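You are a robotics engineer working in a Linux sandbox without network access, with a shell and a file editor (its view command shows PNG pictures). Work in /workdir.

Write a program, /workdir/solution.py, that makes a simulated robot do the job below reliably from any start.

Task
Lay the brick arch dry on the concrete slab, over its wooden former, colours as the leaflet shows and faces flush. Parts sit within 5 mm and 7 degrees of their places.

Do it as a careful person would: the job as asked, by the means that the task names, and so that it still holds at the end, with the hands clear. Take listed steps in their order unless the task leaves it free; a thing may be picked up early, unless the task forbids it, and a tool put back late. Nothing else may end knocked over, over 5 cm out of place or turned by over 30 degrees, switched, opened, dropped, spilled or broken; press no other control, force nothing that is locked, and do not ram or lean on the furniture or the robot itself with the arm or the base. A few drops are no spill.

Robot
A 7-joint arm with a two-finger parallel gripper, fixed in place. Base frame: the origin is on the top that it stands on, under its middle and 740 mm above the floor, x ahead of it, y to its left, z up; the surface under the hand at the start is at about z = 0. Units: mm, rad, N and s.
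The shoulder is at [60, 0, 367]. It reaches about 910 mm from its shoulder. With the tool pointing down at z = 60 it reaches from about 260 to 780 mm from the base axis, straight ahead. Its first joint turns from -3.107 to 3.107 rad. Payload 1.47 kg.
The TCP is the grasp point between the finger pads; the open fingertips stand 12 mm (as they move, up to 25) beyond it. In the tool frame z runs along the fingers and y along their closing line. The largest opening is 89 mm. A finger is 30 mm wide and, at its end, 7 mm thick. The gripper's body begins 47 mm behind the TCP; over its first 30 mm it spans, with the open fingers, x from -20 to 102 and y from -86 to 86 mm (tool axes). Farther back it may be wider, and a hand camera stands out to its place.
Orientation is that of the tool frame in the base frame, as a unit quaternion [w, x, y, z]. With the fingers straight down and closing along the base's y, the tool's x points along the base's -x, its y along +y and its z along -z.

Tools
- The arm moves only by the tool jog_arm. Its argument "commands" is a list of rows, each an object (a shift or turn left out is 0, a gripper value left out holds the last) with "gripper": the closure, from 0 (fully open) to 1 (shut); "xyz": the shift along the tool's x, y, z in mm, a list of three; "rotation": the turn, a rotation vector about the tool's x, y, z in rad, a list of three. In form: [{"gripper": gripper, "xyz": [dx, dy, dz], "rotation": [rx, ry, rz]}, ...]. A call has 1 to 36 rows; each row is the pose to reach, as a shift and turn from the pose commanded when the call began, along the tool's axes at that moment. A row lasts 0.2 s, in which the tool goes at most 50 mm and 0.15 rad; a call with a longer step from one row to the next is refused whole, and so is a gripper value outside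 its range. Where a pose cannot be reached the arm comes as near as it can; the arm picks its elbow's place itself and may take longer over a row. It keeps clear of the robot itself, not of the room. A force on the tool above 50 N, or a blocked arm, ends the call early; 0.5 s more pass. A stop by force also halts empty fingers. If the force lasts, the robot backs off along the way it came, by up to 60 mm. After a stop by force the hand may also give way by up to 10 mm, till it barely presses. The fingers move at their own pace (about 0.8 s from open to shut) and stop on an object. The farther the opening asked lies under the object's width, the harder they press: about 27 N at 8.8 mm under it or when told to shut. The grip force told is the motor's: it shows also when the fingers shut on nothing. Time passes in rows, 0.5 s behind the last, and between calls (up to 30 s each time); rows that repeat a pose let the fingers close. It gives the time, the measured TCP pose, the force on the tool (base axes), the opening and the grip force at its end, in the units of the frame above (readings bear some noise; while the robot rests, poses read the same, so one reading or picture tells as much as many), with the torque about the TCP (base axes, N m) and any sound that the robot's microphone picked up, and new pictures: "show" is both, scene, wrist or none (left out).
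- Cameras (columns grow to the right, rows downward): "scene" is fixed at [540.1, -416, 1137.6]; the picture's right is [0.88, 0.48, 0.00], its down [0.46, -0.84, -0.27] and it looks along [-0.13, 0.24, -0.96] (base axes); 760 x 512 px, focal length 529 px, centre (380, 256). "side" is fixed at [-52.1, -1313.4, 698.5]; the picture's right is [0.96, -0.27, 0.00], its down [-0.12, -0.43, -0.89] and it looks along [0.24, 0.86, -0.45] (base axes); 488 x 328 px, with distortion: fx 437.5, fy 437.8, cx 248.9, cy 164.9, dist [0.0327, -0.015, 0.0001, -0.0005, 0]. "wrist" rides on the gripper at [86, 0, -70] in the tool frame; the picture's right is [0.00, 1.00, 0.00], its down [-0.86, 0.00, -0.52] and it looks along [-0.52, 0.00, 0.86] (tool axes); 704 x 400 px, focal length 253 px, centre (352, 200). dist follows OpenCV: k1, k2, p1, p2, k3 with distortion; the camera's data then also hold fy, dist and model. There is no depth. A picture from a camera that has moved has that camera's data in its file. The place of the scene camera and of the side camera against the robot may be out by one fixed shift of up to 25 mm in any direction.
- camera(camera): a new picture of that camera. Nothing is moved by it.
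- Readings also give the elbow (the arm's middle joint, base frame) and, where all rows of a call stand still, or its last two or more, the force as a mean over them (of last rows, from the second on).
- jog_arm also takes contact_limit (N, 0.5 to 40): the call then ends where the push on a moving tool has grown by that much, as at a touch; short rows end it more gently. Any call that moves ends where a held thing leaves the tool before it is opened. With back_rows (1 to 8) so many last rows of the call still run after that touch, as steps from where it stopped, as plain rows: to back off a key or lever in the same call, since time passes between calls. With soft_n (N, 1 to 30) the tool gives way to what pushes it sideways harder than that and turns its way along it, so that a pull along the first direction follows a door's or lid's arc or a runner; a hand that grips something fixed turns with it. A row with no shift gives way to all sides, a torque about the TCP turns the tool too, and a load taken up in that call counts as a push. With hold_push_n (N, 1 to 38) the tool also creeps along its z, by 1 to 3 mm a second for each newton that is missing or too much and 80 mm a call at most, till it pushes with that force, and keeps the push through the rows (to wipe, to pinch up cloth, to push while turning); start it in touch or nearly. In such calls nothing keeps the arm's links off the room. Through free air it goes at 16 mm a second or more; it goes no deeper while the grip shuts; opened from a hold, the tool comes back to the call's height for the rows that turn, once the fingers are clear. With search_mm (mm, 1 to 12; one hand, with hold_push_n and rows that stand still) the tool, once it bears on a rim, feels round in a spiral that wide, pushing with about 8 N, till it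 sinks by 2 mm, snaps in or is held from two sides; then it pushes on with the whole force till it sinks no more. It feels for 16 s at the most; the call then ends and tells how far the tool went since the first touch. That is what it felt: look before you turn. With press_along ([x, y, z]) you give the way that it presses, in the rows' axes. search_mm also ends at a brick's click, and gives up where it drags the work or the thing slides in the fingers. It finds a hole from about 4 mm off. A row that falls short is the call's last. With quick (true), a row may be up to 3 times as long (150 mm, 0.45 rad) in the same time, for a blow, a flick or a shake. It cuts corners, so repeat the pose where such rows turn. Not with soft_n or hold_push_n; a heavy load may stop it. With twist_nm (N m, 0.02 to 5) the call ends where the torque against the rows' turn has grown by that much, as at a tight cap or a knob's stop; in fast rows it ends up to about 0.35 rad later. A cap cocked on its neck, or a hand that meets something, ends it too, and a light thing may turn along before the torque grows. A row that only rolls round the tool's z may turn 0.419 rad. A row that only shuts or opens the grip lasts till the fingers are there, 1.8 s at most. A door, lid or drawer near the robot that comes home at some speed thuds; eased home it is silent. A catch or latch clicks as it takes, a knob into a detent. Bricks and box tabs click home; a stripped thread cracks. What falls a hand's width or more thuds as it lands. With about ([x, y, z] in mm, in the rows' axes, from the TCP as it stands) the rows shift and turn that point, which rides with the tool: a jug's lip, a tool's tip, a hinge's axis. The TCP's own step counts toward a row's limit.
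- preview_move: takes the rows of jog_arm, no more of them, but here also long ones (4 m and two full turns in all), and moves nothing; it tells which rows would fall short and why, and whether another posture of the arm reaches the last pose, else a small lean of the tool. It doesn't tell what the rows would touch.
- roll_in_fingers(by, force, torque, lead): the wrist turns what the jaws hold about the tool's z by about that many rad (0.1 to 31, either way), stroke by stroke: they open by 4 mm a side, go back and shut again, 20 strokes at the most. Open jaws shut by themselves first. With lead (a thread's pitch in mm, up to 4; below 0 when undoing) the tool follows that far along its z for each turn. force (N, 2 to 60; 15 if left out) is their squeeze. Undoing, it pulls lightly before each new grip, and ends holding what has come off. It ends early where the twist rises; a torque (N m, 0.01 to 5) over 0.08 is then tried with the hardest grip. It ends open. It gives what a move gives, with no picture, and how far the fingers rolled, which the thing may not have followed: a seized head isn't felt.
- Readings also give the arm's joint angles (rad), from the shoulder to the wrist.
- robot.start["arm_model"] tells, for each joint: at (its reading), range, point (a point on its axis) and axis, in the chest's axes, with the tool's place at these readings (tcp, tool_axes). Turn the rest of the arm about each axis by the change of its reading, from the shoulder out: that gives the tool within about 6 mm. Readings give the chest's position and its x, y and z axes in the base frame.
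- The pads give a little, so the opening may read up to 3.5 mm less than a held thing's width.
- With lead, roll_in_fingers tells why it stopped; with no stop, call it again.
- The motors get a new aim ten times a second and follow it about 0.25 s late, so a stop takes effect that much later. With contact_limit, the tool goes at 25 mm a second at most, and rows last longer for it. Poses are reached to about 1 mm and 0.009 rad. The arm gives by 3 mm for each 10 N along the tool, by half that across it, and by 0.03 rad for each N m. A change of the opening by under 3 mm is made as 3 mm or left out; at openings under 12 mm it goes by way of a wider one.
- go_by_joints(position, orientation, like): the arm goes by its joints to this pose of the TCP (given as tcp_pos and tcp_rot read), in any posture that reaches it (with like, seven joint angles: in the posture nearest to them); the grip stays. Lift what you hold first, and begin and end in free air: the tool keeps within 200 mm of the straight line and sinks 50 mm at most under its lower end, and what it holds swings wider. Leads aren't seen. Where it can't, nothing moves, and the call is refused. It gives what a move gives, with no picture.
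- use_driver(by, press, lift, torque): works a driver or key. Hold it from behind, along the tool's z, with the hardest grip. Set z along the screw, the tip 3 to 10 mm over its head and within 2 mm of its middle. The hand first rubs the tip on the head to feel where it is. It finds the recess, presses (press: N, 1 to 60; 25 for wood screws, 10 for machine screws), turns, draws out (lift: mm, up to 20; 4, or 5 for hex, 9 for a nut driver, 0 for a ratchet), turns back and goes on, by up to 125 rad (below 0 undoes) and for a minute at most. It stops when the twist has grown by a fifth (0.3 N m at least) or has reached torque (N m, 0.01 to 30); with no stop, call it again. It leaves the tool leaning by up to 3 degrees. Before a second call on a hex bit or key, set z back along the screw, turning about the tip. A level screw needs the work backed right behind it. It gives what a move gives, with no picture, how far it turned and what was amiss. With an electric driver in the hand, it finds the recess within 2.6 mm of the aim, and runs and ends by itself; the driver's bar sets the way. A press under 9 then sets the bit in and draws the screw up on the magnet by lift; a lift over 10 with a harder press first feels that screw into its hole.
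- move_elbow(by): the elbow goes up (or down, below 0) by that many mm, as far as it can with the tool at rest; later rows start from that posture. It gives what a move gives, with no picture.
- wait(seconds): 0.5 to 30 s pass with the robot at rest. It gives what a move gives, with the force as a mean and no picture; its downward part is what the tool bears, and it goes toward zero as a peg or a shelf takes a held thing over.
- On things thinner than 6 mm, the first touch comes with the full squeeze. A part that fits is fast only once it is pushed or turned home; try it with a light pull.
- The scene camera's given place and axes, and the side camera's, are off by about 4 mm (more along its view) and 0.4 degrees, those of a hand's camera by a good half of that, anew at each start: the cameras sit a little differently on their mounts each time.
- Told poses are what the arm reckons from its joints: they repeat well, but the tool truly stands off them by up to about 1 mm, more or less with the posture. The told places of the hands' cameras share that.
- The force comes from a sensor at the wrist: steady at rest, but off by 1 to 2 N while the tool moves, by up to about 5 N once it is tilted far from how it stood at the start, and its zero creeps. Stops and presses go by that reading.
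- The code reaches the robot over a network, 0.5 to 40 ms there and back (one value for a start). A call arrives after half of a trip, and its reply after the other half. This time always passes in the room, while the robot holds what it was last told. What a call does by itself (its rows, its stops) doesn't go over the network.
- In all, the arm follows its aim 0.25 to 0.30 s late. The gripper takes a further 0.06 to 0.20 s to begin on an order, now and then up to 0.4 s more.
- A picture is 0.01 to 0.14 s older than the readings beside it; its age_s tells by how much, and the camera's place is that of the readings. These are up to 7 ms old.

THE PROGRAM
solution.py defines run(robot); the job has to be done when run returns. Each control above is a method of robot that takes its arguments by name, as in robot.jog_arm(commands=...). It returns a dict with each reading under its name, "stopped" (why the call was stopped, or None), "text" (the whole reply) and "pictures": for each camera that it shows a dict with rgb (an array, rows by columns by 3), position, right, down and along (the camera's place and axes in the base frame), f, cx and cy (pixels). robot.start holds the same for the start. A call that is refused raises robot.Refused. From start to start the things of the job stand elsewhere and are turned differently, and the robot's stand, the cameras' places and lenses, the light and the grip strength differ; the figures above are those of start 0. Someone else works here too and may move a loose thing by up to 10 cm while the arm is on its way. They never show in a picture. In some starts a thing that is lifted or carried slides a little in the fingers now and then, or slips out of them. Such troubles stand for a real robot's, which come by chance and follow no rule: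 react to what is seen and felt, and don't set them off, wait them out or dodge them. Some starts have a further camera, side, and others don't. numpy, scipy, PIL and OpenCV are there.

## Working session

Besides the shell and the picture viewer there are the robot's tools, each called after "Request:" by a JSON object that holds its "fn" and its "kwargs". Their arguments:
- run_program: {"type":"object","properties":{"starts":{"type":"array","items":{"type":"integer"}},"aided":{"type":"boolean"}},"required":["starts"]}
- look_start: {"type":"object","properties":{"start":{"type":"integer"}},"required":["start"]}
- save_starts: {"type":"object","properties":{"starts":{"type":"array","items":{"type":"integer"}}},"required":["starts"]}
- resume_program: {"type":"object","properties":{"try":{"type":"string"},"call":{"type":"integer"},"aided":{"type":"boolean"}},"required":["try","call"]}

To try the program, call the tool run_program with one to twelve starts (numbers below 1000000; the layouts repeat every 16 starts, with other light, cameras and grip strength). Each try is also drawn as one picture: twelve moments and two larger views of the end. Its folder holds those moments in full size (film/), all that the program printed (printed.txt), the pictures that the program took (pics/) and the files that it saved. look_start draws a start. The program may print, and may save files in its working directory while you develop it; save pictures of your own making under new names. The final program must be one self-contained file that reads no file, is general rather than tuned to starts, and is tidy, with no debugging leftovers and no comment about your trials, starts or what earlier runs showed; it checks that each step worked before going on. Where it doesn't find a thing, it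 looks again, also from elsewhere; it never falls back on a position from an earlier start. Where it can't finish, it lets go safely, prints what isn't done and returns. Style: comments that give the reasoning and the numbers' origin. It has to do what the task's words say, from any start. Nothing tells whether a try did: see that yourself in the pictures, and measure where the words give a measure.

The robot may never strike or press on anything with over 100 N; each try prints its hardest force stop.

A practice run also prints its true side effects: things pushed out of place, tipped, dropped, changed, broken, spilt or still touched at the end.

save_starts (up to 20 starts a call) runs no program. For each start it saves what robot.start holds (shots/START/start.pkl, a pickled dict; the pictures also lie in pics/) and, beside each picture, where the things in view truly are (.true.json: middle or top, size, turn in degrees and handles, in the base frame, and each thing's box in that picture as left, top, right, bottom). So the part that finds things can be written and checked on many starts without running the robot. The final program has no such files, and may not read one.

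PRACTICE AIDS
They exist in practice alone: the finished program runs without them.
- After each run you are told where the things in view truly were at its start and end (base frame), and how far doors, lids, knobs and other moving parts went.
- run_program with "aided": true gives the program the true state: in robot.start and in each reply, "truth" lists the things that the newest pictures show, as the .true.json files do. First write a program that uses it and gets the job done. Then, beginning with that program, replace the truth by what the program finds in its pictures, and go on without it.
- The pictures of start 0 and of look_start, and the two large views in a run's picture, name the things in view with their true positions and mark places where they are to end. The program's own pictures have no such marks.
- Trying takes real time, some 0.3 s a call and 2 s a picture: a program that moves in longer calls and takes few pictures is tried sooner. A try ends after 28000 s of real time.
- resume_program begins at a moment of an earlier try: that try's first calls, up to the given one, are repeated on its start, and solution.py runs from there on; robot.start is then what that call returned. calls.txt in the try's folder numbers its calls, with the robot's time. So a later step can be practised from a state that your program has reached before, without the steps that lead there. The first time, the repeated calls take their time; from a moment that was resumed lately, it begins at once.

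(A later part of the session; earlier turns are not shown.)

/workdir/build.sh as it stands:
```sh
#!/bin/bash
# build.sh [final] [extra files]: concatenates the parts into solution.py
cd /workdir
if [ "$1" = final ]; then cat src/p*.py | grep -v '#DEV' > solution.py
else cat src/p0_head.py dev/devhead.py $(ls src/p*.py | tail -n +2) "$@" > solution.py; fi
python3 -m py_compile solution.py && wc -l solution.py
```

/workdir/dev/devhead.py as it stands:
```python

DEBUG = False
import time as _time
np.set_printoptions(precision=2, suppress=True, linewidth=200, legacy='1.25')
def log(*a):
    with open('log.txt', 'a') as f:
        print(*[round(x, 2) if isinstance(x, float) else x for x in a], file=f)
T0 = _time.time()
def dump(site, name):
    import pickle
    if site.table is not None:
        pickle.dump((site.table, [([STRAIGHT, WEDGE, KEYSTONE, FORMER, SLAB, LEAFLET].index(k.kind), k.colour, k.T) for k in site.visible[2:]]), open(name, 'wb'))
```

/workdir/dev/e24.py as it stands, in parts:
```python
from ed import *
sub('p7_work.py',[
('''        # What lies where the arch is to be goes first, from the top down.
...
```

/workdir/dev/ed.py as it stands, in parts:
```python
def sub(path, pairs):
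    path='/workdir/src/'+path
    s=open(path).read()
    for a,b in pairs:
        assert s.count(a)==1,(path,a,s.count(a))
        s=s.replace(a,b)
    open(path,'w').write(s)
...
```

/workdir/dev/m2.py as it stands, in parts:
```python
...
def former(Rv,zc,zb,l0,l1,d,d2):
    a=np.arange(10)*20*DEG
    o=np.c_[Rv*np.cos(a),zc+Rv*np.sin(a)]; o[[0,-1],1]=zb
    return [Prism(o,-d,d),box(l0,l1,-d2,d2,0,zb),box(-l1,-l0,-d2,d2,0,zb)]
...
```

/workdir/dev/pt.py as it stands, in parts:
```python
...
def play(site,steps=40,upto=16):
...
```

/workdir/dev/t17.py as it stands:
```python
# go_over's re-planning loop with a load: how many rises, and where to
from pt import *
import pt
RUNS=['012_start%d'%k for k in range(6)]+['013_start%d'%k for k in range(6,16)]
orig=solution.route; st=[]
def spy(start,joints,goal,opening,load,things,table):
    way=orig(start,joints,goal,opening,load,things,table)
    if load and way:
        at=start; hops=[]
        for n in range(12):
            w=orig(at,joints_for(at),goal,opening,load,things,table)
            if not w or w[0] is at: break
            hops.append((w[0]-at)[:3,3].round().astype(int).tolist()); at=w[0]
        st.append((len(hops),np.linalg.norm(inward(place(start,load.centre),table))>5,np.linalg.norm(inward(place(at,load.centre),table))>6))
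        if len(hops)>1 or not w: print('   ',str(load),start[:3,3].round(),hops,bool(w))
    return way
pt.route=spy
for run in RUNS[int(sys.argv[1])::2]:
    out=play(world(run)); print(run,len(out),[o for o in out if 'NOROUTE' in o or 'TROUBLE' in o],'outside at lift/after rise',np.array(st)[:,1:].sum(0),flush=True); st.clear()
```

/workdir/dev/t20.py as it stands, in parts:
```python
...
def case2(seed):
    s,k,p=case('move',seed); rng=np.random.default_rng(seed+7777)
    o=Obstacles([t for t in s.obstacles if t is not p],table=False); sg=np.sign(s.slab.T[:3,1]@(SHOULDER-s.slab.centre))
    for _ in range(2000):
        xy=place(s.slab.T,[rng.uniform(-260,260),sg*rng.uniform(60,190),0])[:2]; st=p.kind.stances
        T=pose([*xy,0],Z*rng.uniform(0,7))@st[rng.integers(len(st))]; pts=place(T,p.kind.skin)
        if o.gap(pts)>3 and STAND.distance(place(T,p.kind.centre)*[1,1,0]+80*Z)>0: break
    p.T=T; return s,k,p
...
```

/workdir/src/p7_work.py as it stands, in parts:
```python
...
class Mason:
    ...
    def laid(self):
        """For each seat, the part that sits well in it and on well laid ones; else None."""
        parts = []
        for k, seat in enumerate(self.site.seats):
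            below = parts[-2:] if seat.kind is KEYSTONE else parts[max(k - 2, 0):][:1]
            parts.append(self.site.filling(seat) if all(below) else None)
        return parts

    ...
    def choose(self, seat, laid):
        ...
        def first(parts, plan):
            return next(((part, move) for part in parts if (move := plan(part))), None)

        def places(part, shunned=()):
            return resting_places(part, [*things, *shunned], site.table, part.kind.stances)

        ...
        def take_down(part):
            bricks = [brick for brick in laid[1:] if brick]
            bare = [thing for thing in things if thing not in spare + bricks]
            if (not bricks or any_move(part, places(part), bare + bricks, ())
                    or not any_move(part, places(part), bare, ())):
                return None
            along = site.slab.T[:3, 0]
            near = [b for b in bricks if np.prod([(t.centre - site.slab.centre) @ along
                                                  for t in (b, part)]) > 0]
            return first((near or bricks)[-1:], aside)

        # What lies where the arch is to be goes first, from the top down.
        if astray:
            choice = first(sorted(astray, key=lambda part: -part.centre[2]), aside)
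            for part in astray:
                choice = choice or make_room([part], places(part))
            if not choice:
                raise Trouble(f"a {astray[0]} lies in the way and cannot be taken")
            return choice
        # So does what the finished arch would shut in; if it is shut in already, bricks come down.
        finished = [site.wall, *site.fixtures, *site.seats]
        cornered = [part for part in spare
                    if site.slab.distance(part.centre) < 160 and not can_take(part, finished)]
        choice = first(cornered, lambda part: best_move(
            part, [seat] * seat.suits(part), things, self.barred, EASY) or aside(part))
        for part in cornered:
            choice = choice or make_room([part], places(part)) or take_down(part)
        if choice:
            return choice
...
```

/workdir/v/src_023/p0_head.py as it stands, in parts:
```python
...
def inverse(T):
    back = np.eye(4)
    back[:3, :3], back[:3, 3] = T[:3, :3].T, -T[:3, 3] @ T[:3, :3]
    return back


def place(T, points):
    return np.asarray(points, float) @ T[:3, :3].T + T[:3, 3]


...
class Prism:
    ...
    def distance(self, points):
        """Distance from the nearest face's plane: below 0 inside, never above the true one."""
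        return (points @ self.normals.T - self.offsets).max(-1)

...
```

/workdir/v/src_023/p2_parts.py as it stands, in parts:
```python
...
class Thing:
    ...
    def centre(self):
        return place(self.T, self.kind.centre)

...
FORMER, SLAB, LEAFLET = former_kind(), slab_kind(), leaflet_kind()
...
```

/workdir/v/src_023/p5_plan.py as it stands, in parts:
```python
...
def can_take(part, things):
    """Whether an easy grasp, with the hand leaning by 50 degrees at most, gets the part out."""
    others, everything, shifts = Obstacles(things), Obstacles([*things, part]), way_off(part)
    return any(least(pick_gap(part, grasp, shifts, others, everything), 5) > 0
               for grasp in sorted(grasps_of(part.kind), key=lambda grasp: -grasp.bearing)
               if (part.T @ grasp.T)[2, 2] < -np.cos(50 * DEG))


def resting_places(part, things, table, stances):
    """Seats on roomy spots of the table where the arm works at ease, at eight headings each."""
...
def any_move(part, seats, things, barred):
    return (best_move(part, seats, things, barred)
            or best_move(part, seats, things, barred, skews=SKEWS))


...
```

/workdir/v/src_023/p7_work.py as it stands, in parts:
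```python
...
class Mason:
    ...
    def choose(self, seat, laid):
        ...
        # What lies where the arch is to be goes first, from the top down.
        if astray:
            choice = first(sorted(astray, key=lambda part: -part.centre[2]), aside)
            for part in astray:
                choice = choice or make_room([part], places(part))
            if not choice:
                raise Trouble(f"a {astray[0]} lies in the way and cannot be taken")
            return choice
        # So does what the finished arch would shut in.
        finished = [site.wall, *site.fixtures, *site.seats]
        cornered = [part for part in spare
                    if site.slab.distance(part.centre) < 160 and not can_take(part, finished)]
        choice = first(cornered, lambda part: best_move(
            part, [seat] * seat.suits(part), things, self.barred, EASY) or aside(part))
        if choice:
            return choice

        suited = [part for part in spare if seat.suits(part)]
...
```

```bash
cd /workdir; cat src/p0_head.py src/p5_plan.py
```

```text
"""Lay a dry brick arch on the slab, over its wooden former.

The wrist camera tours the table, and the kit's shapes are matched to its pictures. The parts then
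go to their seats in the leaflet's order. Each is measured before it is gripped, in the fingers and
after it is let go; what has been moved, has slipped out or sits badly is found and laid again.

Units are mm, rad and N. A pose is a 4 x 4 matrix, in the base frame unless said otherwise.
"""
import contextlib
import copy
import functools
import itertools

import cv2
import numpy as np
from scipy.spatial import ConvexHull
from scipy.spatial.transform import Rotation

DEG = np.pi / 180
X, Y, Z = np.eye(3)


# ---------------------------------------------------------------------------------------------
# Poses and solids
# ---------------------------------------------------------------------------------------------

def pose(position=(0, 0, 0), turn=(0, 0, 0)):
    """The pose with this origin and this rotation vector."""
    T = np.eye(4)
    T[:3, :3] = cv2.Rodrigues(np.array(turn, float))[0]
    T[:3, 3] = position
    return T


def frame(origin, x, y, z):
    """The pose with these axes, which rounding may have left a little out of square."""
    left, _, right = np.linalg.svd(np.column_stack([x, y, z]))
    T = np.eye(4)
    T[:3, :3], T[:3, 3] = left @ right, origin
    return T


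def inverse(T):
    back = np.eye(4)
    back[:3, :3], back[:3, 3] = T[:3, :3].T, -T[:3, 3] @ T[:3, :3]
    return back


def place(T, points):
    return np.asarray(points, float) @ T[:3, :3].T + T[:3, 3]


def shifted(T, shift):
    """T moved along the base's axes."""
    return pose(shift) @ T


def turn_of(T):
    return Rotation.from_matrix(T[:3, :3]).as_rotvec()


def apart(A, B):
    """Distance and angle between two poses."""
    cosine = (np.sum(A[:3, :3] * B[:3, :3]) - 1) / 2
    return np.linalg.norm(A[:3, 3] - B[:3, 3]), np.arccos(np.clip(cosine, -1, 1))


def unit(v):
    return v / (np.linalg.norm(v, axis=-1, keepdims=True) + 1e-12)


class Prism:
    """A convex outline in x and z, drawn out along y from y0 to y1."""

    def __init__(self, outline, y0, y1):
        outline = np.array(outline, float)
        self.outline = outline = outline[ConvexHull(outline).vertices]
        n = len(outline)
        self.corners = np.array([(x, y, z) for y in (y0, y1) for x, z in outline])
        step = unit(np.roll(outline, -1, 0) - outline)
        self.normals = np.vstack([np.c_[step[:, 1], np.zeros(n), -step[:, 0]], -Y, Y])
        self.offsets = (self.corners @ self.normals.T).max(0)
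        # Each edge: its two corners, then its two faces.
        self.edges = np.array([edge for i in range(n) for edge in (
            (i, (i + 1) % n, i, n), (n + (i + 1) % n, n + i, i, n + 1),
            (n + i, i, i, (i - 1) % n))])
        self.middle = self.corners.mean(0)
        self.radius = np.linalg.norm(self.corners - self.middle, axis=1).max()

    def distance(self, points):
        """Distance from the nearest face's plane: below 0 inside, never above the true one."""
        return (points @ self.normals.T - self.offsets).max(-1)

    def hides(self, eye, points, grow):
        """Which points lie behind this solid, grown by so many mm, as seen from the eye."""
        room = self.offsets + grow - self.normals @ eye
        rate = (points - eye) @ self.normals.T
        at = room / np.where(abs(rate) < 1e-9, 1e-9, rate)
        enter = np.where(rate < -1e-9, at, 0).max(1)
        leave = np.where(rate >= -1e-9, at, 1).min(1)
        return np.maximum(enter, 0) < np.minimum(leave, 1)

    def skin(self, spacing):
        """Points on all faces, edges and corners."""
        def line(a, b):
            return np.linspace(a, b, int(np.ceil(np.linalg.norm(b - a) / spacing)) + 1)
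        y0, y1 = self.corners[[0, -1], 1]
        rim = np.vstack([line(a, b)[:-1]
                         for a, b in zip(self.outline, np.roll(self.outline, -1, 0))])
        grid = np.array(list(itertools.product(*map(line, rim.min(0), rim.max(0)))))
        grid = grid[(grid @ self.normals[:-2, ::2].T - self.offsets[:-2]).max(1) < -1]
        return np.array([(x, y, z) for y in line(y0, y1) for x, z in rim]
                        + [(x, y, z) for y in (y0, y1) for x, z in grid])


def box(x0, x1, y0, y1, z0, z1):
    return Prism([(x0, z0), (x1, z0), (x1, z1), (x0, z1)], y0, y1)


# ---------------------------------------------------------------------------------------------
# Planning
# ---------------------------------------------------------------------------------------------

HOVER = 80.0        # from this far back the camera sees a part whole, and all round it
OFFER = 30.0        # a part is held this far off its seat while both are measured
LIFT = 50.0         # the slow first stretch of a lift, after which the grip is checked
SKEWS = np.array([-24, -16, -8, 8, 16, 24]) * DEG
SKEW_WIDENING = 40.0    # mm of opening for each rad, when the 30 mm wide pads bear with their edges
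EASY = 2.9          # the cost up to which a move is made without looking for a better way


@functools.cache
def hand_points(opening):
    """Points all over the hand, in the tool frame, and the leeway that each one needs."""
    hand = hand_at(np.eye(4), opening)
    fingers, body = hand.kind.solids[:2], hand.kind.solids[2:]
    groups = [s.skin(6) for s in fingers] + [s.skin(15) for s in body]
    leeway = np.concatenate([np.full(len(g), 0 if k < 2 else 4) for k, g in enumerate(groups)])
    return place(hand.T, np.vstack(groups)), leeway


class Obstacles:
    """The table's top and some things, for asking how near the robot would come to them."""

    def __init__(self, things, table=True):
        self.ground = 0 if table else -np.inf
        solids = [(thing, solid) for thing in things for solid in thing.kind.body]
        normals = [solid.normals @ thing.T[:3, :3].T for thing, solid in solids]
        self.planes = [(n, (solid.offsets + n @ thing.T[:3, 3])[:, None])
                       for n, (thing, solid) in zip(normals, solids)]
        self.middles = np.array([place(thing.T, solid.middle) for thing, solid in solids])
        self.radii = np.array([solid.radius for _, solid in solids])
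        self.own = np.array([thing is COLUMN for thing, _ in solids])

    def gap(self, points, leeway=0, skip=False):
        """The least distance of the points, less their leeway; 40 mm stands for plenty."""
        middle = (points.max(0) + points.min(0)) / 2
        reach = (np.linalg.norm(points - middle, axis=1) + leeway).max()
        least = min((points[:, 2] - leeway).min() - self.ground, 40)
        apart_by = np.linalg.norm(self.middles - middle, axis=1) - self.radii - reach
        for k in np.flatnonzero((apart_by < least) > skip):
            normals, offsets = self.planes[k]
            beyond = normals @ points.T - offsets
            distance = beyond.max(0)
            if len(normals) == 6 and distance.min() > 0:    # faces about square to each other
                distance = np.sqrt((beyond.clip(0) ** 2).sum(0))
            least = min(least, (distance - leeway).min())
        return least

    def hand_gap(self, tool, opening):
        points, leeway = hand_points(2 * round(opening / 2))
        return self.gap(place(tool, points), leeway)

    def links_gap(self, joints):
        """The same for the wrist and the forearm, as a chain of balls.

        The balls grow toward the elbow, which may wander a little. The arm keeps clear of its
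        own column by itself.
        """
        tool, elbow, wrist = links(joints)
        flange, knuckle = place(tool, [-Z * 170, -Z * WRIST_TO_TCP])
        balls = np.vstack([np.linspace(flange, knuckle, 3), np.linspace(wrist, elbow, 7)[:5]])
        return self.gap(balls, np.array([44, 46, 52, 62, 66, 74, 82, 90]), self.own)

    def arm_gap(self, tool):
        """That gap for a pose of the tool; -1 if it is out of reach."""
        joints = joints_for(tool)
        return -1 if joints is None else self.links_gap(joints)


class Grasp:
    """The tool's pose in a part's frame, the width there, and the share of the pads that bears.

    With a skew, the hand comes turned by that angle about the vertical, and the closing jaws
    turn the part on the table till it lies square to them, or till it jams between them.
    """

    def __init__(self, T, width, bearing, middle, skew=0.0):
        self.T, self.width, self.bearing, self.middle, self.skew = T, width, bearing, middle, skew
        self.opening = min(width + 18 + 60 * abs(skew), FULL_OPENING)

    def squared(self, part, opening=0.0):
        """The part's pose once the jaws have closed on it, or have stopped at this opening."""
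        jammed = np.clip((opening - self.width) / SKEW_WIDENING, 0, abs(self.skew))
        pivot = place(part.T, self.middle)
        return pose(pivot, Z * (self.skew - np.sign(self.skew) * jammed)) @ shifted(part.T, -pivot)

    def on(self, part):
        """The tool's pose as it grips the part."""
        return self.squared(part) @ self.T


@functools.cache
def grasps_of(kind):
    """All the ways to pinch a kind of part, every 10 degrees round each closing line."""
    pad = np.array(list(itertools.product(np.linspace(-13, 13, 5), [0], np.linspace(-35, -2, 7))))
    grasps = []
    for solid, anchor, axis in kind.holds:
        for y, angle in itertools.product((axis, -axis), np.arange(0, 360, 10) * DEG):
            z = pose(turn=axis * angle)[:3, :3] @ np.roll(axis, 1)
            rate = solid.normals @ y
            for across, depth in itertools.product((0, -7, 7, -14, 14), (3, 7, 10.5, 15, 20)):
                tips = frame(anchor + across * np.cross(y, z) + depth * z, np.cross(y, z), y, z)
                points = place(tips, pad)
                room = solid.offsets - points @ solid.normals.T
                half = (room[:, rate > 0.5] / rate[rate > 0.5]).min(1) * (room.min(1) > 0)
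                bears = half > max(half.max() - 2.5, 0)     # the pads give by about that much
                width = 2 * half.max()
                if bears.mean() > 0.3 and width < FULL_OPENING - 4:
                    grasps.append(Grasp(tips @ pose(-Z * fingertip(width)), width, bears.mean(),
                                        points[bears].mean(0)))
    return grasps


def offered(seat):
    """The pose in which a part waits before its seat."""
    return shifted(seat.T, OFFER * seat.way_out)


def way_off(part):
    """The shifts that lift a part; from under the robot's plate it is first drawn out."""
    points = place(part.T, part.kind.skin)
    for out in (distance * way for distance in range(0, 150, 10) for way in (X, Y, -Y, -X)):
        if min(STAND.distance(points + out + height * Z).min() for height in (30, 60, 90)) > 6:
            break
    return [out + 5 * Z, out + LIFT * Z] if out.any() else [LIFT * Z]


def pick_gap(part, grasp, shifts, others, everything):
    """The least room on the way to a part, round the closing fingers and on lifting it."""
    tool = grasp.on(part)
    hover = tool @ pose(-Z * HOVER)
    yield others.hand_gap(tool, grasp.width)
    yield everything.hand_gap(tool, grasp.opening) + 3 * (grasp.opening == FULL_OPENING)
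    yield from (others.arm_gap(T) for T in (tool, hover, shifted(tool, shifts[-1])))
    for share in (0.25, 0.6, 1):
        yield others.hand_gap(tool @ pose(-Z * HOVER * share), grasp.opening)
        yield others.hand_gap(shifted(hover, Z * 120 * share), grasp.opening)
        for a, b in zip([0 * Z, *shifts], shifts):
            yield others.hand_gap(shifted(tool, a + (b - a) * share), grasp.width)
    if grasp.skew:
        yield others.gap(place(shifted(grasp.squared(part), Z * 6), part.kind.skin))


def put_gap(seat, held, width, others):
    """The same for setting a part down, held in this pose of the tool frame, and leaving it."""
    tool = seat.T @ inverse(held)
    offer, hover = offered(seat) @ inverse(held), tool @ pose(-Z * HOVER)
    yield others.hand_gap(tool, width)
    yield others.hand_gap(tool, width + 14)
    yield from (others.arm_gap(T) for T in (tool, offer, hover))
    for share in (0.25, 0.6, 1):
        yield others.hand_gap(shifted(tool, OFFER * share * seat.way_out), width)
        yield others.hand_gap(tool @ pose(-Z * HOVER * share), width + 14)
        yield others.hand_gap(shifted(offer, Z * 120 * share), width)


def least(gaps, needed=2.5):
    """The least of the gaps; gives up at the first that is too narrow.

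    2.5 mm cover the errors of the arm and of the camera, which are about 1 mm each.
    """
    result = np.inf
    for gap in gaps:
        result = min(result, gap)
        if result < needed:
            return -np.inf
    return result


def best_move(part, seats, things, barred=(), limit=np.inf, skews=(0,)):
    """The cheapest (cost, grasp, seat) that takes a part to one of the seats; None if none does.

    The cost counts against a leaning hand (1 for a lean of 1 rad), little pad on the part, a long
    lever to its centre of mass, a skew, a long way and narrow gaps. barred holds tool poses that
    have just failed.
    """
    rest = [thing for thing in things if thing is not part]
    others, everything = Obstacles(rest), Obstacles([*rest, part])
    grasps = [Grasp(g.T, g.width, g.bearing, g.middle, skew) for g in grasps_of(part.kind)
              for skew in skews if not skew or abs(g.T[:3, 1] @ part.T[2, :3]) < 0.05]
    if not (seats and grasps):
        return None
    fingers = np.array([grasp.T[:3, 2] for grasp in grasps])
    levers = np.array([grasp.middle for grasp in grasps]) - part.kind.centre
    weakness = np.array([1.5 * (1 - grasp.bearing) + 4 * abs(grasp.skew) for grasp in grasps])

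    def strain(T):
        lean = np.arccos(np.clip(-fingers @ T[2, :3], -1, 1))
        lever = np.linalg.norm(levers @ T[:2, :3].T, axis=1) / part.kind.radius
        return np.where(lean < 76 * DEG, lean ** 2, np.inf) + 2 * lever ** 2

    ends = [Seat(seat.kind, seat.colour, seat.T @ S, seat.way_out)
            for seat in seats for S in part.kind.symmetries]
    costs = np.array([strain(end.T) + np.linalg.norm(end.centre - part.centre) / 1500
                      for end in ends]) + weakness + strain(part.T)
    shifts = way_off(part)

    @functools.cache
    def at_pick(grasp):
        if any(np.less(apart(grasp.on(part), tool), (25, 0.15)).all() for tool in barred):
            return -np.inf
        return least(pick_gap(part, grasp, shifts, others, everything))

    best = None
    for index in np.argsort(costs, axis=None):
        end, grasp = ends[index // len(grasps)], grasps[index % len(grasps)]
        cost = costs.flat[index]
        if cost >= limit:
            break
        if at_pick(grasp) > 0:
            at_put = least(put_gap(end, inverse(grasp.T), grasp.width, others))
            cost += sum(2.4 * max(1 - gap / 6, 0) ** 2 for gap in (at_pick(grasp), at_put))
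            if cost < limit:
                best, limit = (cost, grasp, end), cost
    return best


def can_take(part, things):
    """Whether an easy grasp, with the hand leaning by 50 degrees at most, gets the part out."""
    others, everything, shifts = Obstacles(things), Obstacles([*things, part]), way_off(part)
    return any(least(pick_gap(part, grasp, shifts, others, everything), 5) > 0
               for grasp in sorted(grasps_of(part.kind), key=lambda grasp: -grasp.bearing)
               if (part.T @ grasp.T)[2, 2] < -np.cos(50 * DEG))


def resting_places(part, things, table, stances):
    """Seats on roomy spots of the table where the arm works at ease, at eight headings each."""
    rest = [thing for thing in things if thing is not part]
    grid = table_grid(table, 25, 75) + 25 * Z
    radius = np.linalg.norm((grid - SHOULDER)[:, :2], axis=1)
    # The hand reaches over loose parts, but not over the fixed things.
    room = np.min([t.distance(grid) - 40 * (t.kind not in PART_KINDS) for t in rest], 0)
    worth = (np.minimum(room - part.kind.radius, 70) - 0.3 * (abs(radius - 470) - 90).clip(0)
             - 0.06 * np.linalg.norm(grid - part.centre, axis=1)
             - 0.3 * (130 - inside_table(table, grid)).clip(0))
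    worth[(room < 45) | (radius < 270) | (radius > 680)] = -np.inf      # within the told reach
    seats = []
    for _ in range(4):
        if worth.max() > -np.inf:
            spot = grid[worth.argmax()]
            worth[np.linalg.norm(grid - spot, axis=1) < 110] = -np.inf
            bearing = np.arctan2(spot[1], spot[0] - SHOULDER[0])
            turns = np.arange(0, 180 if part.kind is STRAIGHT else 360, 45) * DEG
            seats += [Seat(part.kind, part.colour, pose(spot * [1, 1, 0], Z * (bearing + a)) @ T, Z)
                      for a in turns for T in stances]
    obstacles = Obstacles(rest, table=False)
    return [seat for seat in seats if obstacles.gap(place(seat.T, seat.kind.skin)) > 12
            and inside_table(table, place(seat.T, seat.kind.corners)).min() > 20]


def any_move(part, seats, things, barred):
    return (best_move(part, seats, things, barred)
            or best_move(part, seats, things, barred, skews=SKEWS))


def on_its_side(part):
    """Whether a brick lies on one of the faces that show in the arch, by which it is laid."""
    return part.kind is not FORMER and abs(part.T[2, 1]) > 0.5


def likeness(T, seat):
    """The cosine of the tilt that brings a part from this pose to that in its seat."""
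    return max((T @ S)[2, :3] @ seat.T[2, :3] for S in seat.kind.symmetries)


def move_to_regrip(part, seat, things, table, barred):
    """A move to a spot from which the part can go on to its seat; its cost is that of both."""
    rest = [thing for thing in things if thing is not part]
    best = None
    for stance in part.kind.stances:
        if on_its_side(part.at(stance)) or likeness(stance, seat) < -0.1:
            continue
        places = resting_places(part, things, table, [stance])
        for _ in range(5):
            move = any_move(part, places, things, barred)
            if not move or best and move[0] > best[0]:
                break
            onward = best_move(part.at(move[2].T), [seat], rest, limit=EASY + 1)
            if onward and not (best and best[0] < move[0] + onward[0]):
                best = (move[0] + onward[0], *move[1:])
            if onward and onward[0] < EASY / 2:
                break
            places = [place for place in places if place.error_to(move[2].T)[1] > 0.4]
    return best


def move_to_turn(part, seat, things, table, barred):
    """For a part that is too far round for one fresh grip: to a stance nearer to its seat's.

    A brick on its side may also be set on an edge, 25 degrees short, to tip the rest of the way.
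    """
    kind = part.kind
    trials = [[T] for T in sorted(kind.stances, key=lambda T: -likeness(T, seat))
              if likeness(T, seat) > likeness(part.T, seat) + 0.1 and not on_its_side(part.at(T))]
    if on_its_side(part):
        trials.append([kind.resting_on(-(pose(turn=np.cross(T[:3, 1], Z) * tip) @ T)[2, :3])
                       for T in kind.stances[:2] if not on_its_side(part.at(T))
                       for tip in (-25 * DEG, 25 * DEG)])
    moves = (best_move(part, resting_places(part, things, table, stances), things, barred)
             for stances in trials)
    return next(filter(None, moves), None)


def raised(tool, height):
    """A pose at that height at least, drawn in or out till the arm reaches it; and its joints.

    go_by_joints takes no posture with the elbow near the mast.
    """
    offset = (tool[:3, 3] - SHOULDER) * [1, 1, 0]
    toward_easy = unit(offset) * np.sign(450 - np.linalg.norm(offset))
    for pull in range(0, 300, 30):
        trial = shifted(tool, pull * toward_easy + max(height - tool[2, 3], 0) * Z)
        joints = joints_for(trial)
        if joints is not None and COLUMN.distance(links(joints)[1]) > 115:
            return trial, joints
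    return tool, None


def inward(centre, table):
    """The shift that brings a load 100 mm within the table and the arm's reach, should it fall.

    With the hand leaning, the arm reaches a brick up to some 820 mm out from its shoulder.
    """
    out = (centre - SHOULDER) * [1, 1, 0]
    shift = -unit(out) * max(np.linalg.norm(out) - 720, 0)
    for corner, outward in zip(table, unit(table - np.roll(table, 1, 0))):
        shift = shift - outward * max((centre + shift - corner) @ outward + 100, 0)
    return shift


def route(start, joints, goal, opening, load, things, table):
    """A pose to rise to from the start, and postures to swing through to near the goal; or None.

    joints are the angles at the start, if they are known; they hold where no rise is needed.

    The way keeps 20 mm from all known things and passes above any brick, known or not, that rests
    on the table. Each stop on it begins at its lowest and is raised till the swings are clear.
    """
    obstacles = Obstacles(things)
    carried = np.zeros((0, 3)) if load is None else place(load.T, load.kind.skin)
    points, leeway = hand_points(2 * round(opening / 2))
    points, leeway = np.vstack([points, carried]), np.r_[leeway, np.zeros(len(carried))]

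    def is_clear(angles, slack=0):
        outline = place(links(angles)[0], points)
        return (outline[:, 2].min() > KEY_LENGTH + 10 - slack
                and obstacles.gap(outline, leeway) > 20 - slack
                and obstacles.links_gap(angles) > -2 * slack)

    def is_open(foot, up):
        """Whether a straight line keeps 7 mm from all things, or about as much as its foot does."""
        needed = np.clip(obstacles.gap(place(foot, points), leeway) - 1, 1, 7)
        return all(obstacles.gap(place(T, points), leeway) > needed
                   for T in straight(foot, up, 6) if apart(foot, T)[0] > 15)

    def stops_above(foot, asides):
        """Ever higher clear poses, with their joints; an end must be reached in a straight line."""
        is_end = foot is start or foot is goal
        for height in np.arange(max(foot[2, 3], 100), max(foot[2, 3] + 1, 500), 25):
            for aside in asides:
                up, angles = raised(shifted(foot, aside), height)
                if foot is start and joints is not None and apart(up, start)[0] < 5:
                    if is_clear(joints, slack=5):   # the arm never stands quite as was planned
                        yield start, joints
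                        break
                elif angles is not None and is_clear(angles) and (not is_end or is_open(foot, up)):
                    yield up, angles
                    break

    def lowest_way(asides):
        safer = [inward(place(start, load.centre), table)] if load else []
        ladders = [stops_above(start, safer + asides), stops_above(goal, asides)]
        stops = [next(ladder, None) for ladder in ladders]
        if load and all(stops):     # a swing of 0.7 rad bulges by 30 to 40 mm
            hops = int(abs(stops[1][1] - stops[0][1])[:6].max() / 0.7) + 1
            for angles in np.linspace(stops[0][1], stops[1][1], hops + 1)[1:-1]:
                foot = shifted(links(angles)[0], -Z * links(angles)[0][2, 3])
                ladders.insert(-1, stops_above(foot, [inward(place(foot, load.centre), table)]))
                stops.insert(-1, next(ladders[-2], None))
        k = 0
        while all(stops) and k < len(stops) - 1:
            slack = 5 * (stops[k][0] is start)
            if all(is_clear(angles, slack) for angles in joint_steps(stops[k][1], stops[k + 1][1])):
                k += 1
            else:
                lower = min(k, k + 1, key=lambda i: stops[i][0][2, 3])
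                stops[lower], k = next(ladders[lower], None), max(lower - 1, 0)
        return (stops[0][0], [angles for _, angles in stops[1:]]) if all(stops) else None

    # The ends slant only where they have to.
    ring = sorted((pose(turn=Z * angle)[:3, 0] for angle in np.arange(0, 360, 60) * DEG),
                  key=lambda way: way @ (goal - start)[:3, 3])
    asides = [0 * Z] + [far * way for far in (50, 110) for way in ring]
    return lowest_way(asides[:1]) or lowest_way(asides)
```

```bash
cd /workdir; cat dev/t20.py; cat dev/t19.py; cat dev/fz.py
```

```text
# a brick lands anywhere on the robot's side of the arch, or round its ends
from fz import *
def case2(seed):
    s,k,p=case('move',seed); rng=np.random.default_rng(seed+7777)
    o=Obstacles([t for t in s.obstacles if t is not p],table=False); sg=np.sign(s.slab.T[:3,1]@(SHOULDER-s.slab.centre))
    for _ in range(2000):
        xy=place(s.slab.T,[rng.uniform(-260,260),sg*rng.uniform(60,190),0])[:2]; st=p.kind.stances
        T=pose([*xy,0],Z*rng.uniform(0,7))@st[rng.integers(len(st))]; pts=place(T,p.kind.skin)
        if o.gap(pts)>3 and STAND.distance(place(T,p.kind.centre)*[1,1,0]+80*Z)>0: break
    p.T=T; return s,k,p
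if __name__=='__main__':
  for seed in range(int(sys.argv[1]),int(sys.argv[2])):
    s,k,p=case2(seed)
    if k<3: continue
    d=f'{p} {p.centre.round()} up{p.T[2,:3].round(1)}'; t0=time.time(); out=play(s,30,k+1)
    print(seed,k,d,len(out),out[-1][:50] if 'TROUBLE' in out[-1] else '',round(time.time()-t0),flush=True)
from fz import *
s,k,p=case('move',104); fixed=[s.wall,*s.fixtures]
print(bool(any_move(p,resting_places(p,s.obstacles,s.table,p.kind.stances),fixed,())))
# fz.py mode seed n: planner fuzz. mode move: a part shifted by <=100 mm; drop: any stance near its path
from pt import *
RUNS=['012_start%d'%k for k in range(6)]+['013_start%d'%k for k in range(6,16)]
def case(mode,seed):
    rng=np.random.default_rng(seed); s=world(RUNS[seed%16]); k=int(rng.integers(16)); free=list(s.parts)
    rng.shuffle(free)
    for seat in s.seats[:k]:
        p=min((p for p in free if seat.suits(p)),key=lambda p:np.linalg.norm(p.centre-seat.centre)+rng.uniform(0,200)); p.T=seat.T; free.remove(p)
    cand=[p for p in free if s.seats[k].suits(p)]; p=cand[0]
    for o in cand[1:]: s.parts.remove(o)
    o=Obstacles([t for t in s.obstacles if t is not p],table=False)
    for _ in range(500):
        if mode=='move':
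            a=rng.uniform(0,7); xy=p.centre[:2]+rng.uniform(30,100)*np.array([np.cos(a),np.sin(a)]); T=pose([*xy,0],Z*rng.uniform(-.6,.6))@shifted(p.settled().T if p.kind is not FORMER or p.T[2,2]>.9 else pose([*p.centre[:2],0],Z*rng.uniform(0,7))@FORMER.stances[1],-p.centre*[1,1,0])
        else:
            xy=(p.centre+(s.seats[k].centre-p.centre)*rng.uniform(0,1))[:2]+rng.normal(0,50,2); st=p.kind.stances
            T=pose([*xy,0],Z*rng.uniform(0,7))@st[rng.integers(len(st))]
        pts=place(T,p.kind.skin)
        if o.gap(pts)>3 and inside_table(s.table,pts).min()>5 and np.linalg.norm(xy)<870 and STAND.distance(place(T,p.kind.centre)*[1,1,0]+80*Z)>0: break
    p.T=T
    return s,k,p
if __name__=='__main__':
    mode=sys.argv[1]; bad=0; n=int(sys.argv[3])
    for seed in range(int(sys.argv[2]),int(sys.argv[2])+n):
        s,k,p=case(mode,seed); d=f'{p} {p.centre.round()} up{p.T[2,:3].round(1)}'; t0=time.time(); out=play(s,9,k+1)
        if 'TROUBLE' in out[-1] or time.time()-t0>60: bad+='TROUBLE' in out[-1]; print(seed,d,len(out),out[-1][:60],round(time.time()-t0),flush=True)
    print(mode,'bad',bad,'of',n)
```

```bash
cd /workdir/dev; cat pt.py; cat > t21.py <<'E'
from t20 import *
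for seed in map(int,sys.argv[1:]):
    s,k,p=case2(seed); fixed=[s.wall,*s.fixtures]; f=[q for q in s.parts if q.kind is FORMER and q is not p]
    pl=resting_places(p,s.obstacles,s.table,p.kind.stances)
    print(seed,k,p,p.centre.round(),p.T[2,:3].round(1),'d slab',round(float(s.slab.distance(p.centre))),'bare',bool(any_move(p,pl,fixed,())),'with former',bool(any_move(p,pl,fixed+f,())),'can_take',can_take(p,[*fixed,*s.seats]),flush=True)
E
time python3 t21.py 1 9 12 17 18 22 25 28 32 33 44 50 54 56 64 70 74 76
```

```text
# offline planner test on a try's world.pkl:  pt.py '<run glob>'
import sys,glob,os,time,pickle
sys.path.insert(0,'/workdir'); import solution; from solution import *
solution.log=lambda *a:None
KINDS=[STRAIGHT,WEDGE,KEYSTONE,FORMER,SLAB,LEAFLET]
def world(run,name='world'):
    table,w=pickle.load(open('/workdir/runs/'+run+'/'+name+'.pkl','rb'))
    things=[Thing(KINDS[k],c,T) for k,c,T in w]
    site=Site(None); site.table=table; site.wall=wall_behind(table)
    site.slab=[t for t in things if t.kind is SLAB][0]; site.seats=arch_seats(site.slab.T)
    site.fixtures+=[t for t in things if t.kind in KINDS[4:]]; site.parts=[t for t in things if t.kind in KINDS[:4]]
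    return site
def play(site,steps=40,upto=16):
    m=Mason(None,site); out=[]; at=hand_down([450,0,370],0)
    for _ in range(steps):
        laid=m.laid()
        if all(laid[:upto]): break
        t0=time.time(); k=laid.index(None)
        try: part,(c,g,end)=m.choose(site.seats[k],laid)
        except Trouble as e: out.append(f'TROUBLE {k} {e} {time.time()-t0:.0f}s'); break
        tool=g.on(part)
        there=route(at,None,tool@pose(-Z*HOVER),g.opening,None,site.obstacles,site.table)
        back=route(shifted(tool,way_off(part)[-1]),None,offered(end)@g.T,g.width,part.at(inverse(g.T)),[t for t in site.obstacles if t is not part],site.table)
        lean=lambda T: round(np.degrees(np.arccos(-(T@g.T)[2,2]*.99999)))
        out.append(f'{k}{"" if site.on_slab(end) else " ASIDE"+str(part.centre.round().astype(int))}:{c:.1f}{" SKEW%.0f"%(g.skew/DEG) if g.skew else ""}'+(f' w{g.width:.0f} {lean(part.T)}/{lean(end.T)}' if c>1.3 else '')+(f' {time.time()-t0:.0f}s' if time.time()-t0>5 else '')+('' if there and back else f' NOROUTE{bool(there)}{bool(back)}'))
        if not(there and back): m.barred.append(tool); continue
        m.barred.clear(); part.T=end.T if site.on_slab(end) else part.at(end.T).settled().T; at=end.T@g.T@pose(-Z*HOVER)
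    else: out.append('TROUBLE endless')
    return out
def draw(site,extra=(),sc=.45):
    im=np.full((int(1700*sc),int(1300*sc),3),255,np.uint8)
    px=lambda p:np.c_[(p[:,0]+350)*sc,(950-p[:,1])*sc].astype(np.int32)
    cv2.polylines(im,[px(site.table)],True,(120,120,0))
    for t in [*site.fixtures,*site.parts,*extra]:
        for s in t.kind.body:
            c={GREY:(90,90,90),BEIGE:(60,170,210),RED:(0,0,220)}[t.colour]
            cv2.polylines(im,[cv2.convexHull(px(place(t.T,s.corners)))],True,(0,200,0) if any(t is e for e in extra) else c)
    return im
if __name__=='__main__':
    for run in [os.path.dirname(p)[14:] for a in sys.argv[1:] for p in sorted(glob.glob('/workdir/runs/'+a+'/world.pkl'))]:
        t0=time.time(); print(run,' | '.join(play(world(run))),round(time.time()-t0),flush=True)
1 7 beige wedge brick [214. -21.  36.] [-0.  0.  1.] d slab 32 bare True with former False can_take False
9 6 red straight brick [175.  60.  25.] [ 0. -1.  0.] d slab 69 bare True with former False can_take False
12 9 red wedge brick [176.  11.  21.] [-1.   0.   0.2] d slab 69 bare True with former False can_take False
17 11 beige wedge brick [198. 124.  36.] [-0.  0.  1.] d slab 48 bare True with former False can_take False
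18 14 red wedge brick [189.  58.  21.] [-1.   0.   0.2] d slab 55 bare True with former False can_take False
22 12 beige wedge brick [192.  -5.  30.] [-0.  0. -1.] d slab 54 bare True with former False can_take False
25 8 beige wedge brick [186.  91.  21.] [-1.   0.   0.2] d slab 59 bare True with former False can_take False
28 10 red wedge brick [178. 127.  30.] [-0.  0. -1.] d slab 68 bare True with former False can_take False
32 14 red wedge brick [171.  -1.  30.] [-0.  0. -1.] d slab 124 bare False with former False can_take False
33 14 red wedge brick [179.  55.  30.] [-0.  0. -1.] d slab 66 bare True with former False can_take False
44 10 red wedge brick [193. -13.  30.] [-0.  0. -1.] d slab 52 bare True with former False can_take False
50 12 beige wedge brick [145. 204.  21.] [-1.   0.   0.2] d slab 99 bare True with former False can_take False
54 4 beige straight brick [199.  40.  25.] [ 0. -1.  0.] d slab 47 bare True with former False can_take False
56 5 red straight brick [201. 180.  15.] [-0.  0.  1.] d slab 44 bare True with former False can_take False
64 8 beige wedge brick [ 144. -105.   21.] [-1.   0.   0.2] d slab 70 bare False with former False can_take False
70 10 red wedge brick [188. 127.  36.] [-0.  0.  1.] d slab 58 bare True with former False can_take False
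74 3 beige straight brick [199. -80.  15.] [-0.  0.  1.] d slab 47 bare True with former False can_take False
76 9 red wedge brick [177. 130.  36.] [-0.  0.  1.] d slab 69 bare True with former False can_take False
real	1m47.299s
user	1m47.078s
sys	0m0.384s
```

```bash
cd /workdir/dev; cat ed.py; cat > e25.py <<'E'
from ed import *
sub('p7_work.py',[('''            bricks = [brick for brick in laid[1:] if brick]
            bare = [thing for thing in things if thing not in spare + bricks]
            if (not bricks or any_move(part, places(part), bare + bricks, ())
                    or not any_move(part, places(part), bare, ())):
                return None
            along = site.slab.T[:3, 0]
            near = [b for b in bricks if np.prod([(t.centre - site.slab.centre) @ along
                                                  for t in (b, part)]) > 0]
            return first((near or bricks)[-1:], aside)
''','''            """If the arch alone shuts the part in: its near side, then the far one, the former."""
            arch = list(filter(None, laid))
            bare = [thing for thing in things if thing not in site.parts]
            if (not arch or any_move(part, places(part), bare + arch, ())
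                    or not any_move(part, places(part), bare, ())):
                return None
            to_slab = inverse(site.slab.T)
            near = [brick for brick in arch[1:]
                    if place(to_slab, brick.centre)[0] * place(to_slab, part.centre)[0] > 0]
            return first((near or arch)[-1:], aside)
'''),('''        # So does what the finished arch would shut in; if it is shut in already, bricks come down.
''','''        # So does what the finished arch would shut in.
''')])
E
python3 e25.py; cd ..; ./build.sh; cd dev; cat > t22.py <<'E'
from t20 import *
for seed in map(int,sys.argv[1:]):
    s,k,p=case2(seed); t0=time.time(); out=play(s,50,k+1)
    print(seed,k,p,len(out),out[-1][:70],round(time.time()-t0),flush=True)
E
(timeout 560 python3 t22.py 1 9 12 17 18 22 25 28 32 > ../v/o1.txt 2>&1 &) ; timeout 560 python3 t22.py 33 44 50 54 56 64 70 74 76 > ../v/o2.txt 2>&1; sleep 5; cat ../v/o1.txt ../v/o2.txt
```

```text
def sub(path, pairs):
    path='/workdir/src/'+path
    s=open(path).read()
    for a,b in pairs:
        assert s.count(a)==1,(path,a,s.count(a))
        s=s.replace(a,b)
    open(path,'w').write(s)
def between(path,a,b,new):
    path='/workdir/src/'+path
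    s=open(path).read(); i=s.index(a); j=s.index(b,i) if b else len(s)
    open(path,'w').write(s[:i]+new+s[j:])
2266 solution.py
1 7 beige wedge brick 17 7:1.4 w50 40/40 99
9 6 red straight brick 15 6:2.3 w50 40/50 101
12 9 red wedge brick 20 9:0.4 87
17 11 beige wedge brick 24 11:0.7 157
33 14 red wedge brick 31 14:1.1 234
44 10 red wedge brick 23 10:0.6 135
50 12 beige wedge brick 26 12:0.8 121
```

```bash
cd /workdir/dev; cat ../v/o1.txt ../v/o2.txt; ps aux | grep t22 | head; (timeout 570 python3 t22.py 18 22 25 28 > ../v/o1.txt 2>&1 &) ; timeout 570 python3 t22.py 54 56 70 74 76 > ../v/o2.txt 2>&1; cat ../v/o1.txt ../v/o2.txt
```

```text
1 7 beige wedge brick 17 7:1.4 w50 40/40 99
9 6 red straight brick 15 6:2.3 w50 40/50 101
12 9 red wedge brick 20 9:0.4 87
17 11 beige wedge brick 24 11:0.7 157
33 14 red wedge brick 31 14:1.1 234
44 10 red wedge brick 23 10:0.6 135
50 12 beige wedge brick 26 12:0.8 121
agent    11043  0.0  0.0   4320  2684 ?        S    20:40   0:00 grep t22
18 14 red wedge brick 30 14:1.0 142
22 12 beige wedge brick 27 12:0.8 189
25 8 beige wedge brick 18 8:0.4 89
54 4 beige straight brick 11 4:1.0 74
56 5 red straight brick 13 5:1.2 80
70 10 red wedge brick 22 10:1.0 151
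74 3 beige straight brick 8 3:0.9 55
76 9 red wedge brick 20 9:1.0 131
```

```bash
cd /workdir; cat v/o1.txt; cd dev; (timeout 500 python3 t17.py 0 > ../v/o1.txt 2>&1 &); timeout 500 python3 t17.py 1 > ../v/o2.txt 2>&1; sleep 20; cat ../v/o1.txt ../v/o2.txt | cut -c1-200
```

```text
18 14 red wedge brick 30 14:1.0 142
22 12 beige wedge brick 27 12:0.8 189
25 8 beige wedge brick 18 8:0.4 89
012_start0 16 [] outside at lift/after rise [4 0]
012_start2 17 [] outside at lift/after rise [4 0]
012_start4 18 [] outside at lift/after rise [5 0]
013_start6 16 [] outside at lift/after rise [1 0]
013_start8 19 [] outside at lift/after rise [4 0]
013_start10 17 [] outside at lift/after rise [5 0]
013_start12 17 [] outside at lift/after rise [5 0]
    red wedge brick [134. 342. 102.] [[0, 0, 75], [0, 0, 150]] True
013_start14 18 [] outside at lift/after rise [6 0]
012_start1 16 [] outside at lift/after rise [4 0]
012_start3 18 [] outside at lift/after rise [5 0]
012_start5 18 [] outside at lift/after rise [7 0]
013_start7 20 [] outside at lift/after rise [3 0]
013_start9 16 [] outside at lift/after rise [3 0]
013_start11 17 [] outside at lift/after rise [4 0]
013_start13 18 [] outside at lift/after rise [6 0]
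013_start15 17 [] outside at lift/after rise [4 0]
```

```bash
cd /workdir; ./build.sh final; awk 'length>100' solution.py; python3 dev/unused.py; cp solution.py v/final_024.py; rm -rf v/src_024; cp -r src v/src_024; grep -n "DEV\|log(\|dump(" solution.py | head
```

```text
2221 solution.py
unused def run
402:    red, green, blue = np.moveaxis(np.log(smooth + 6), 2, 0)
```

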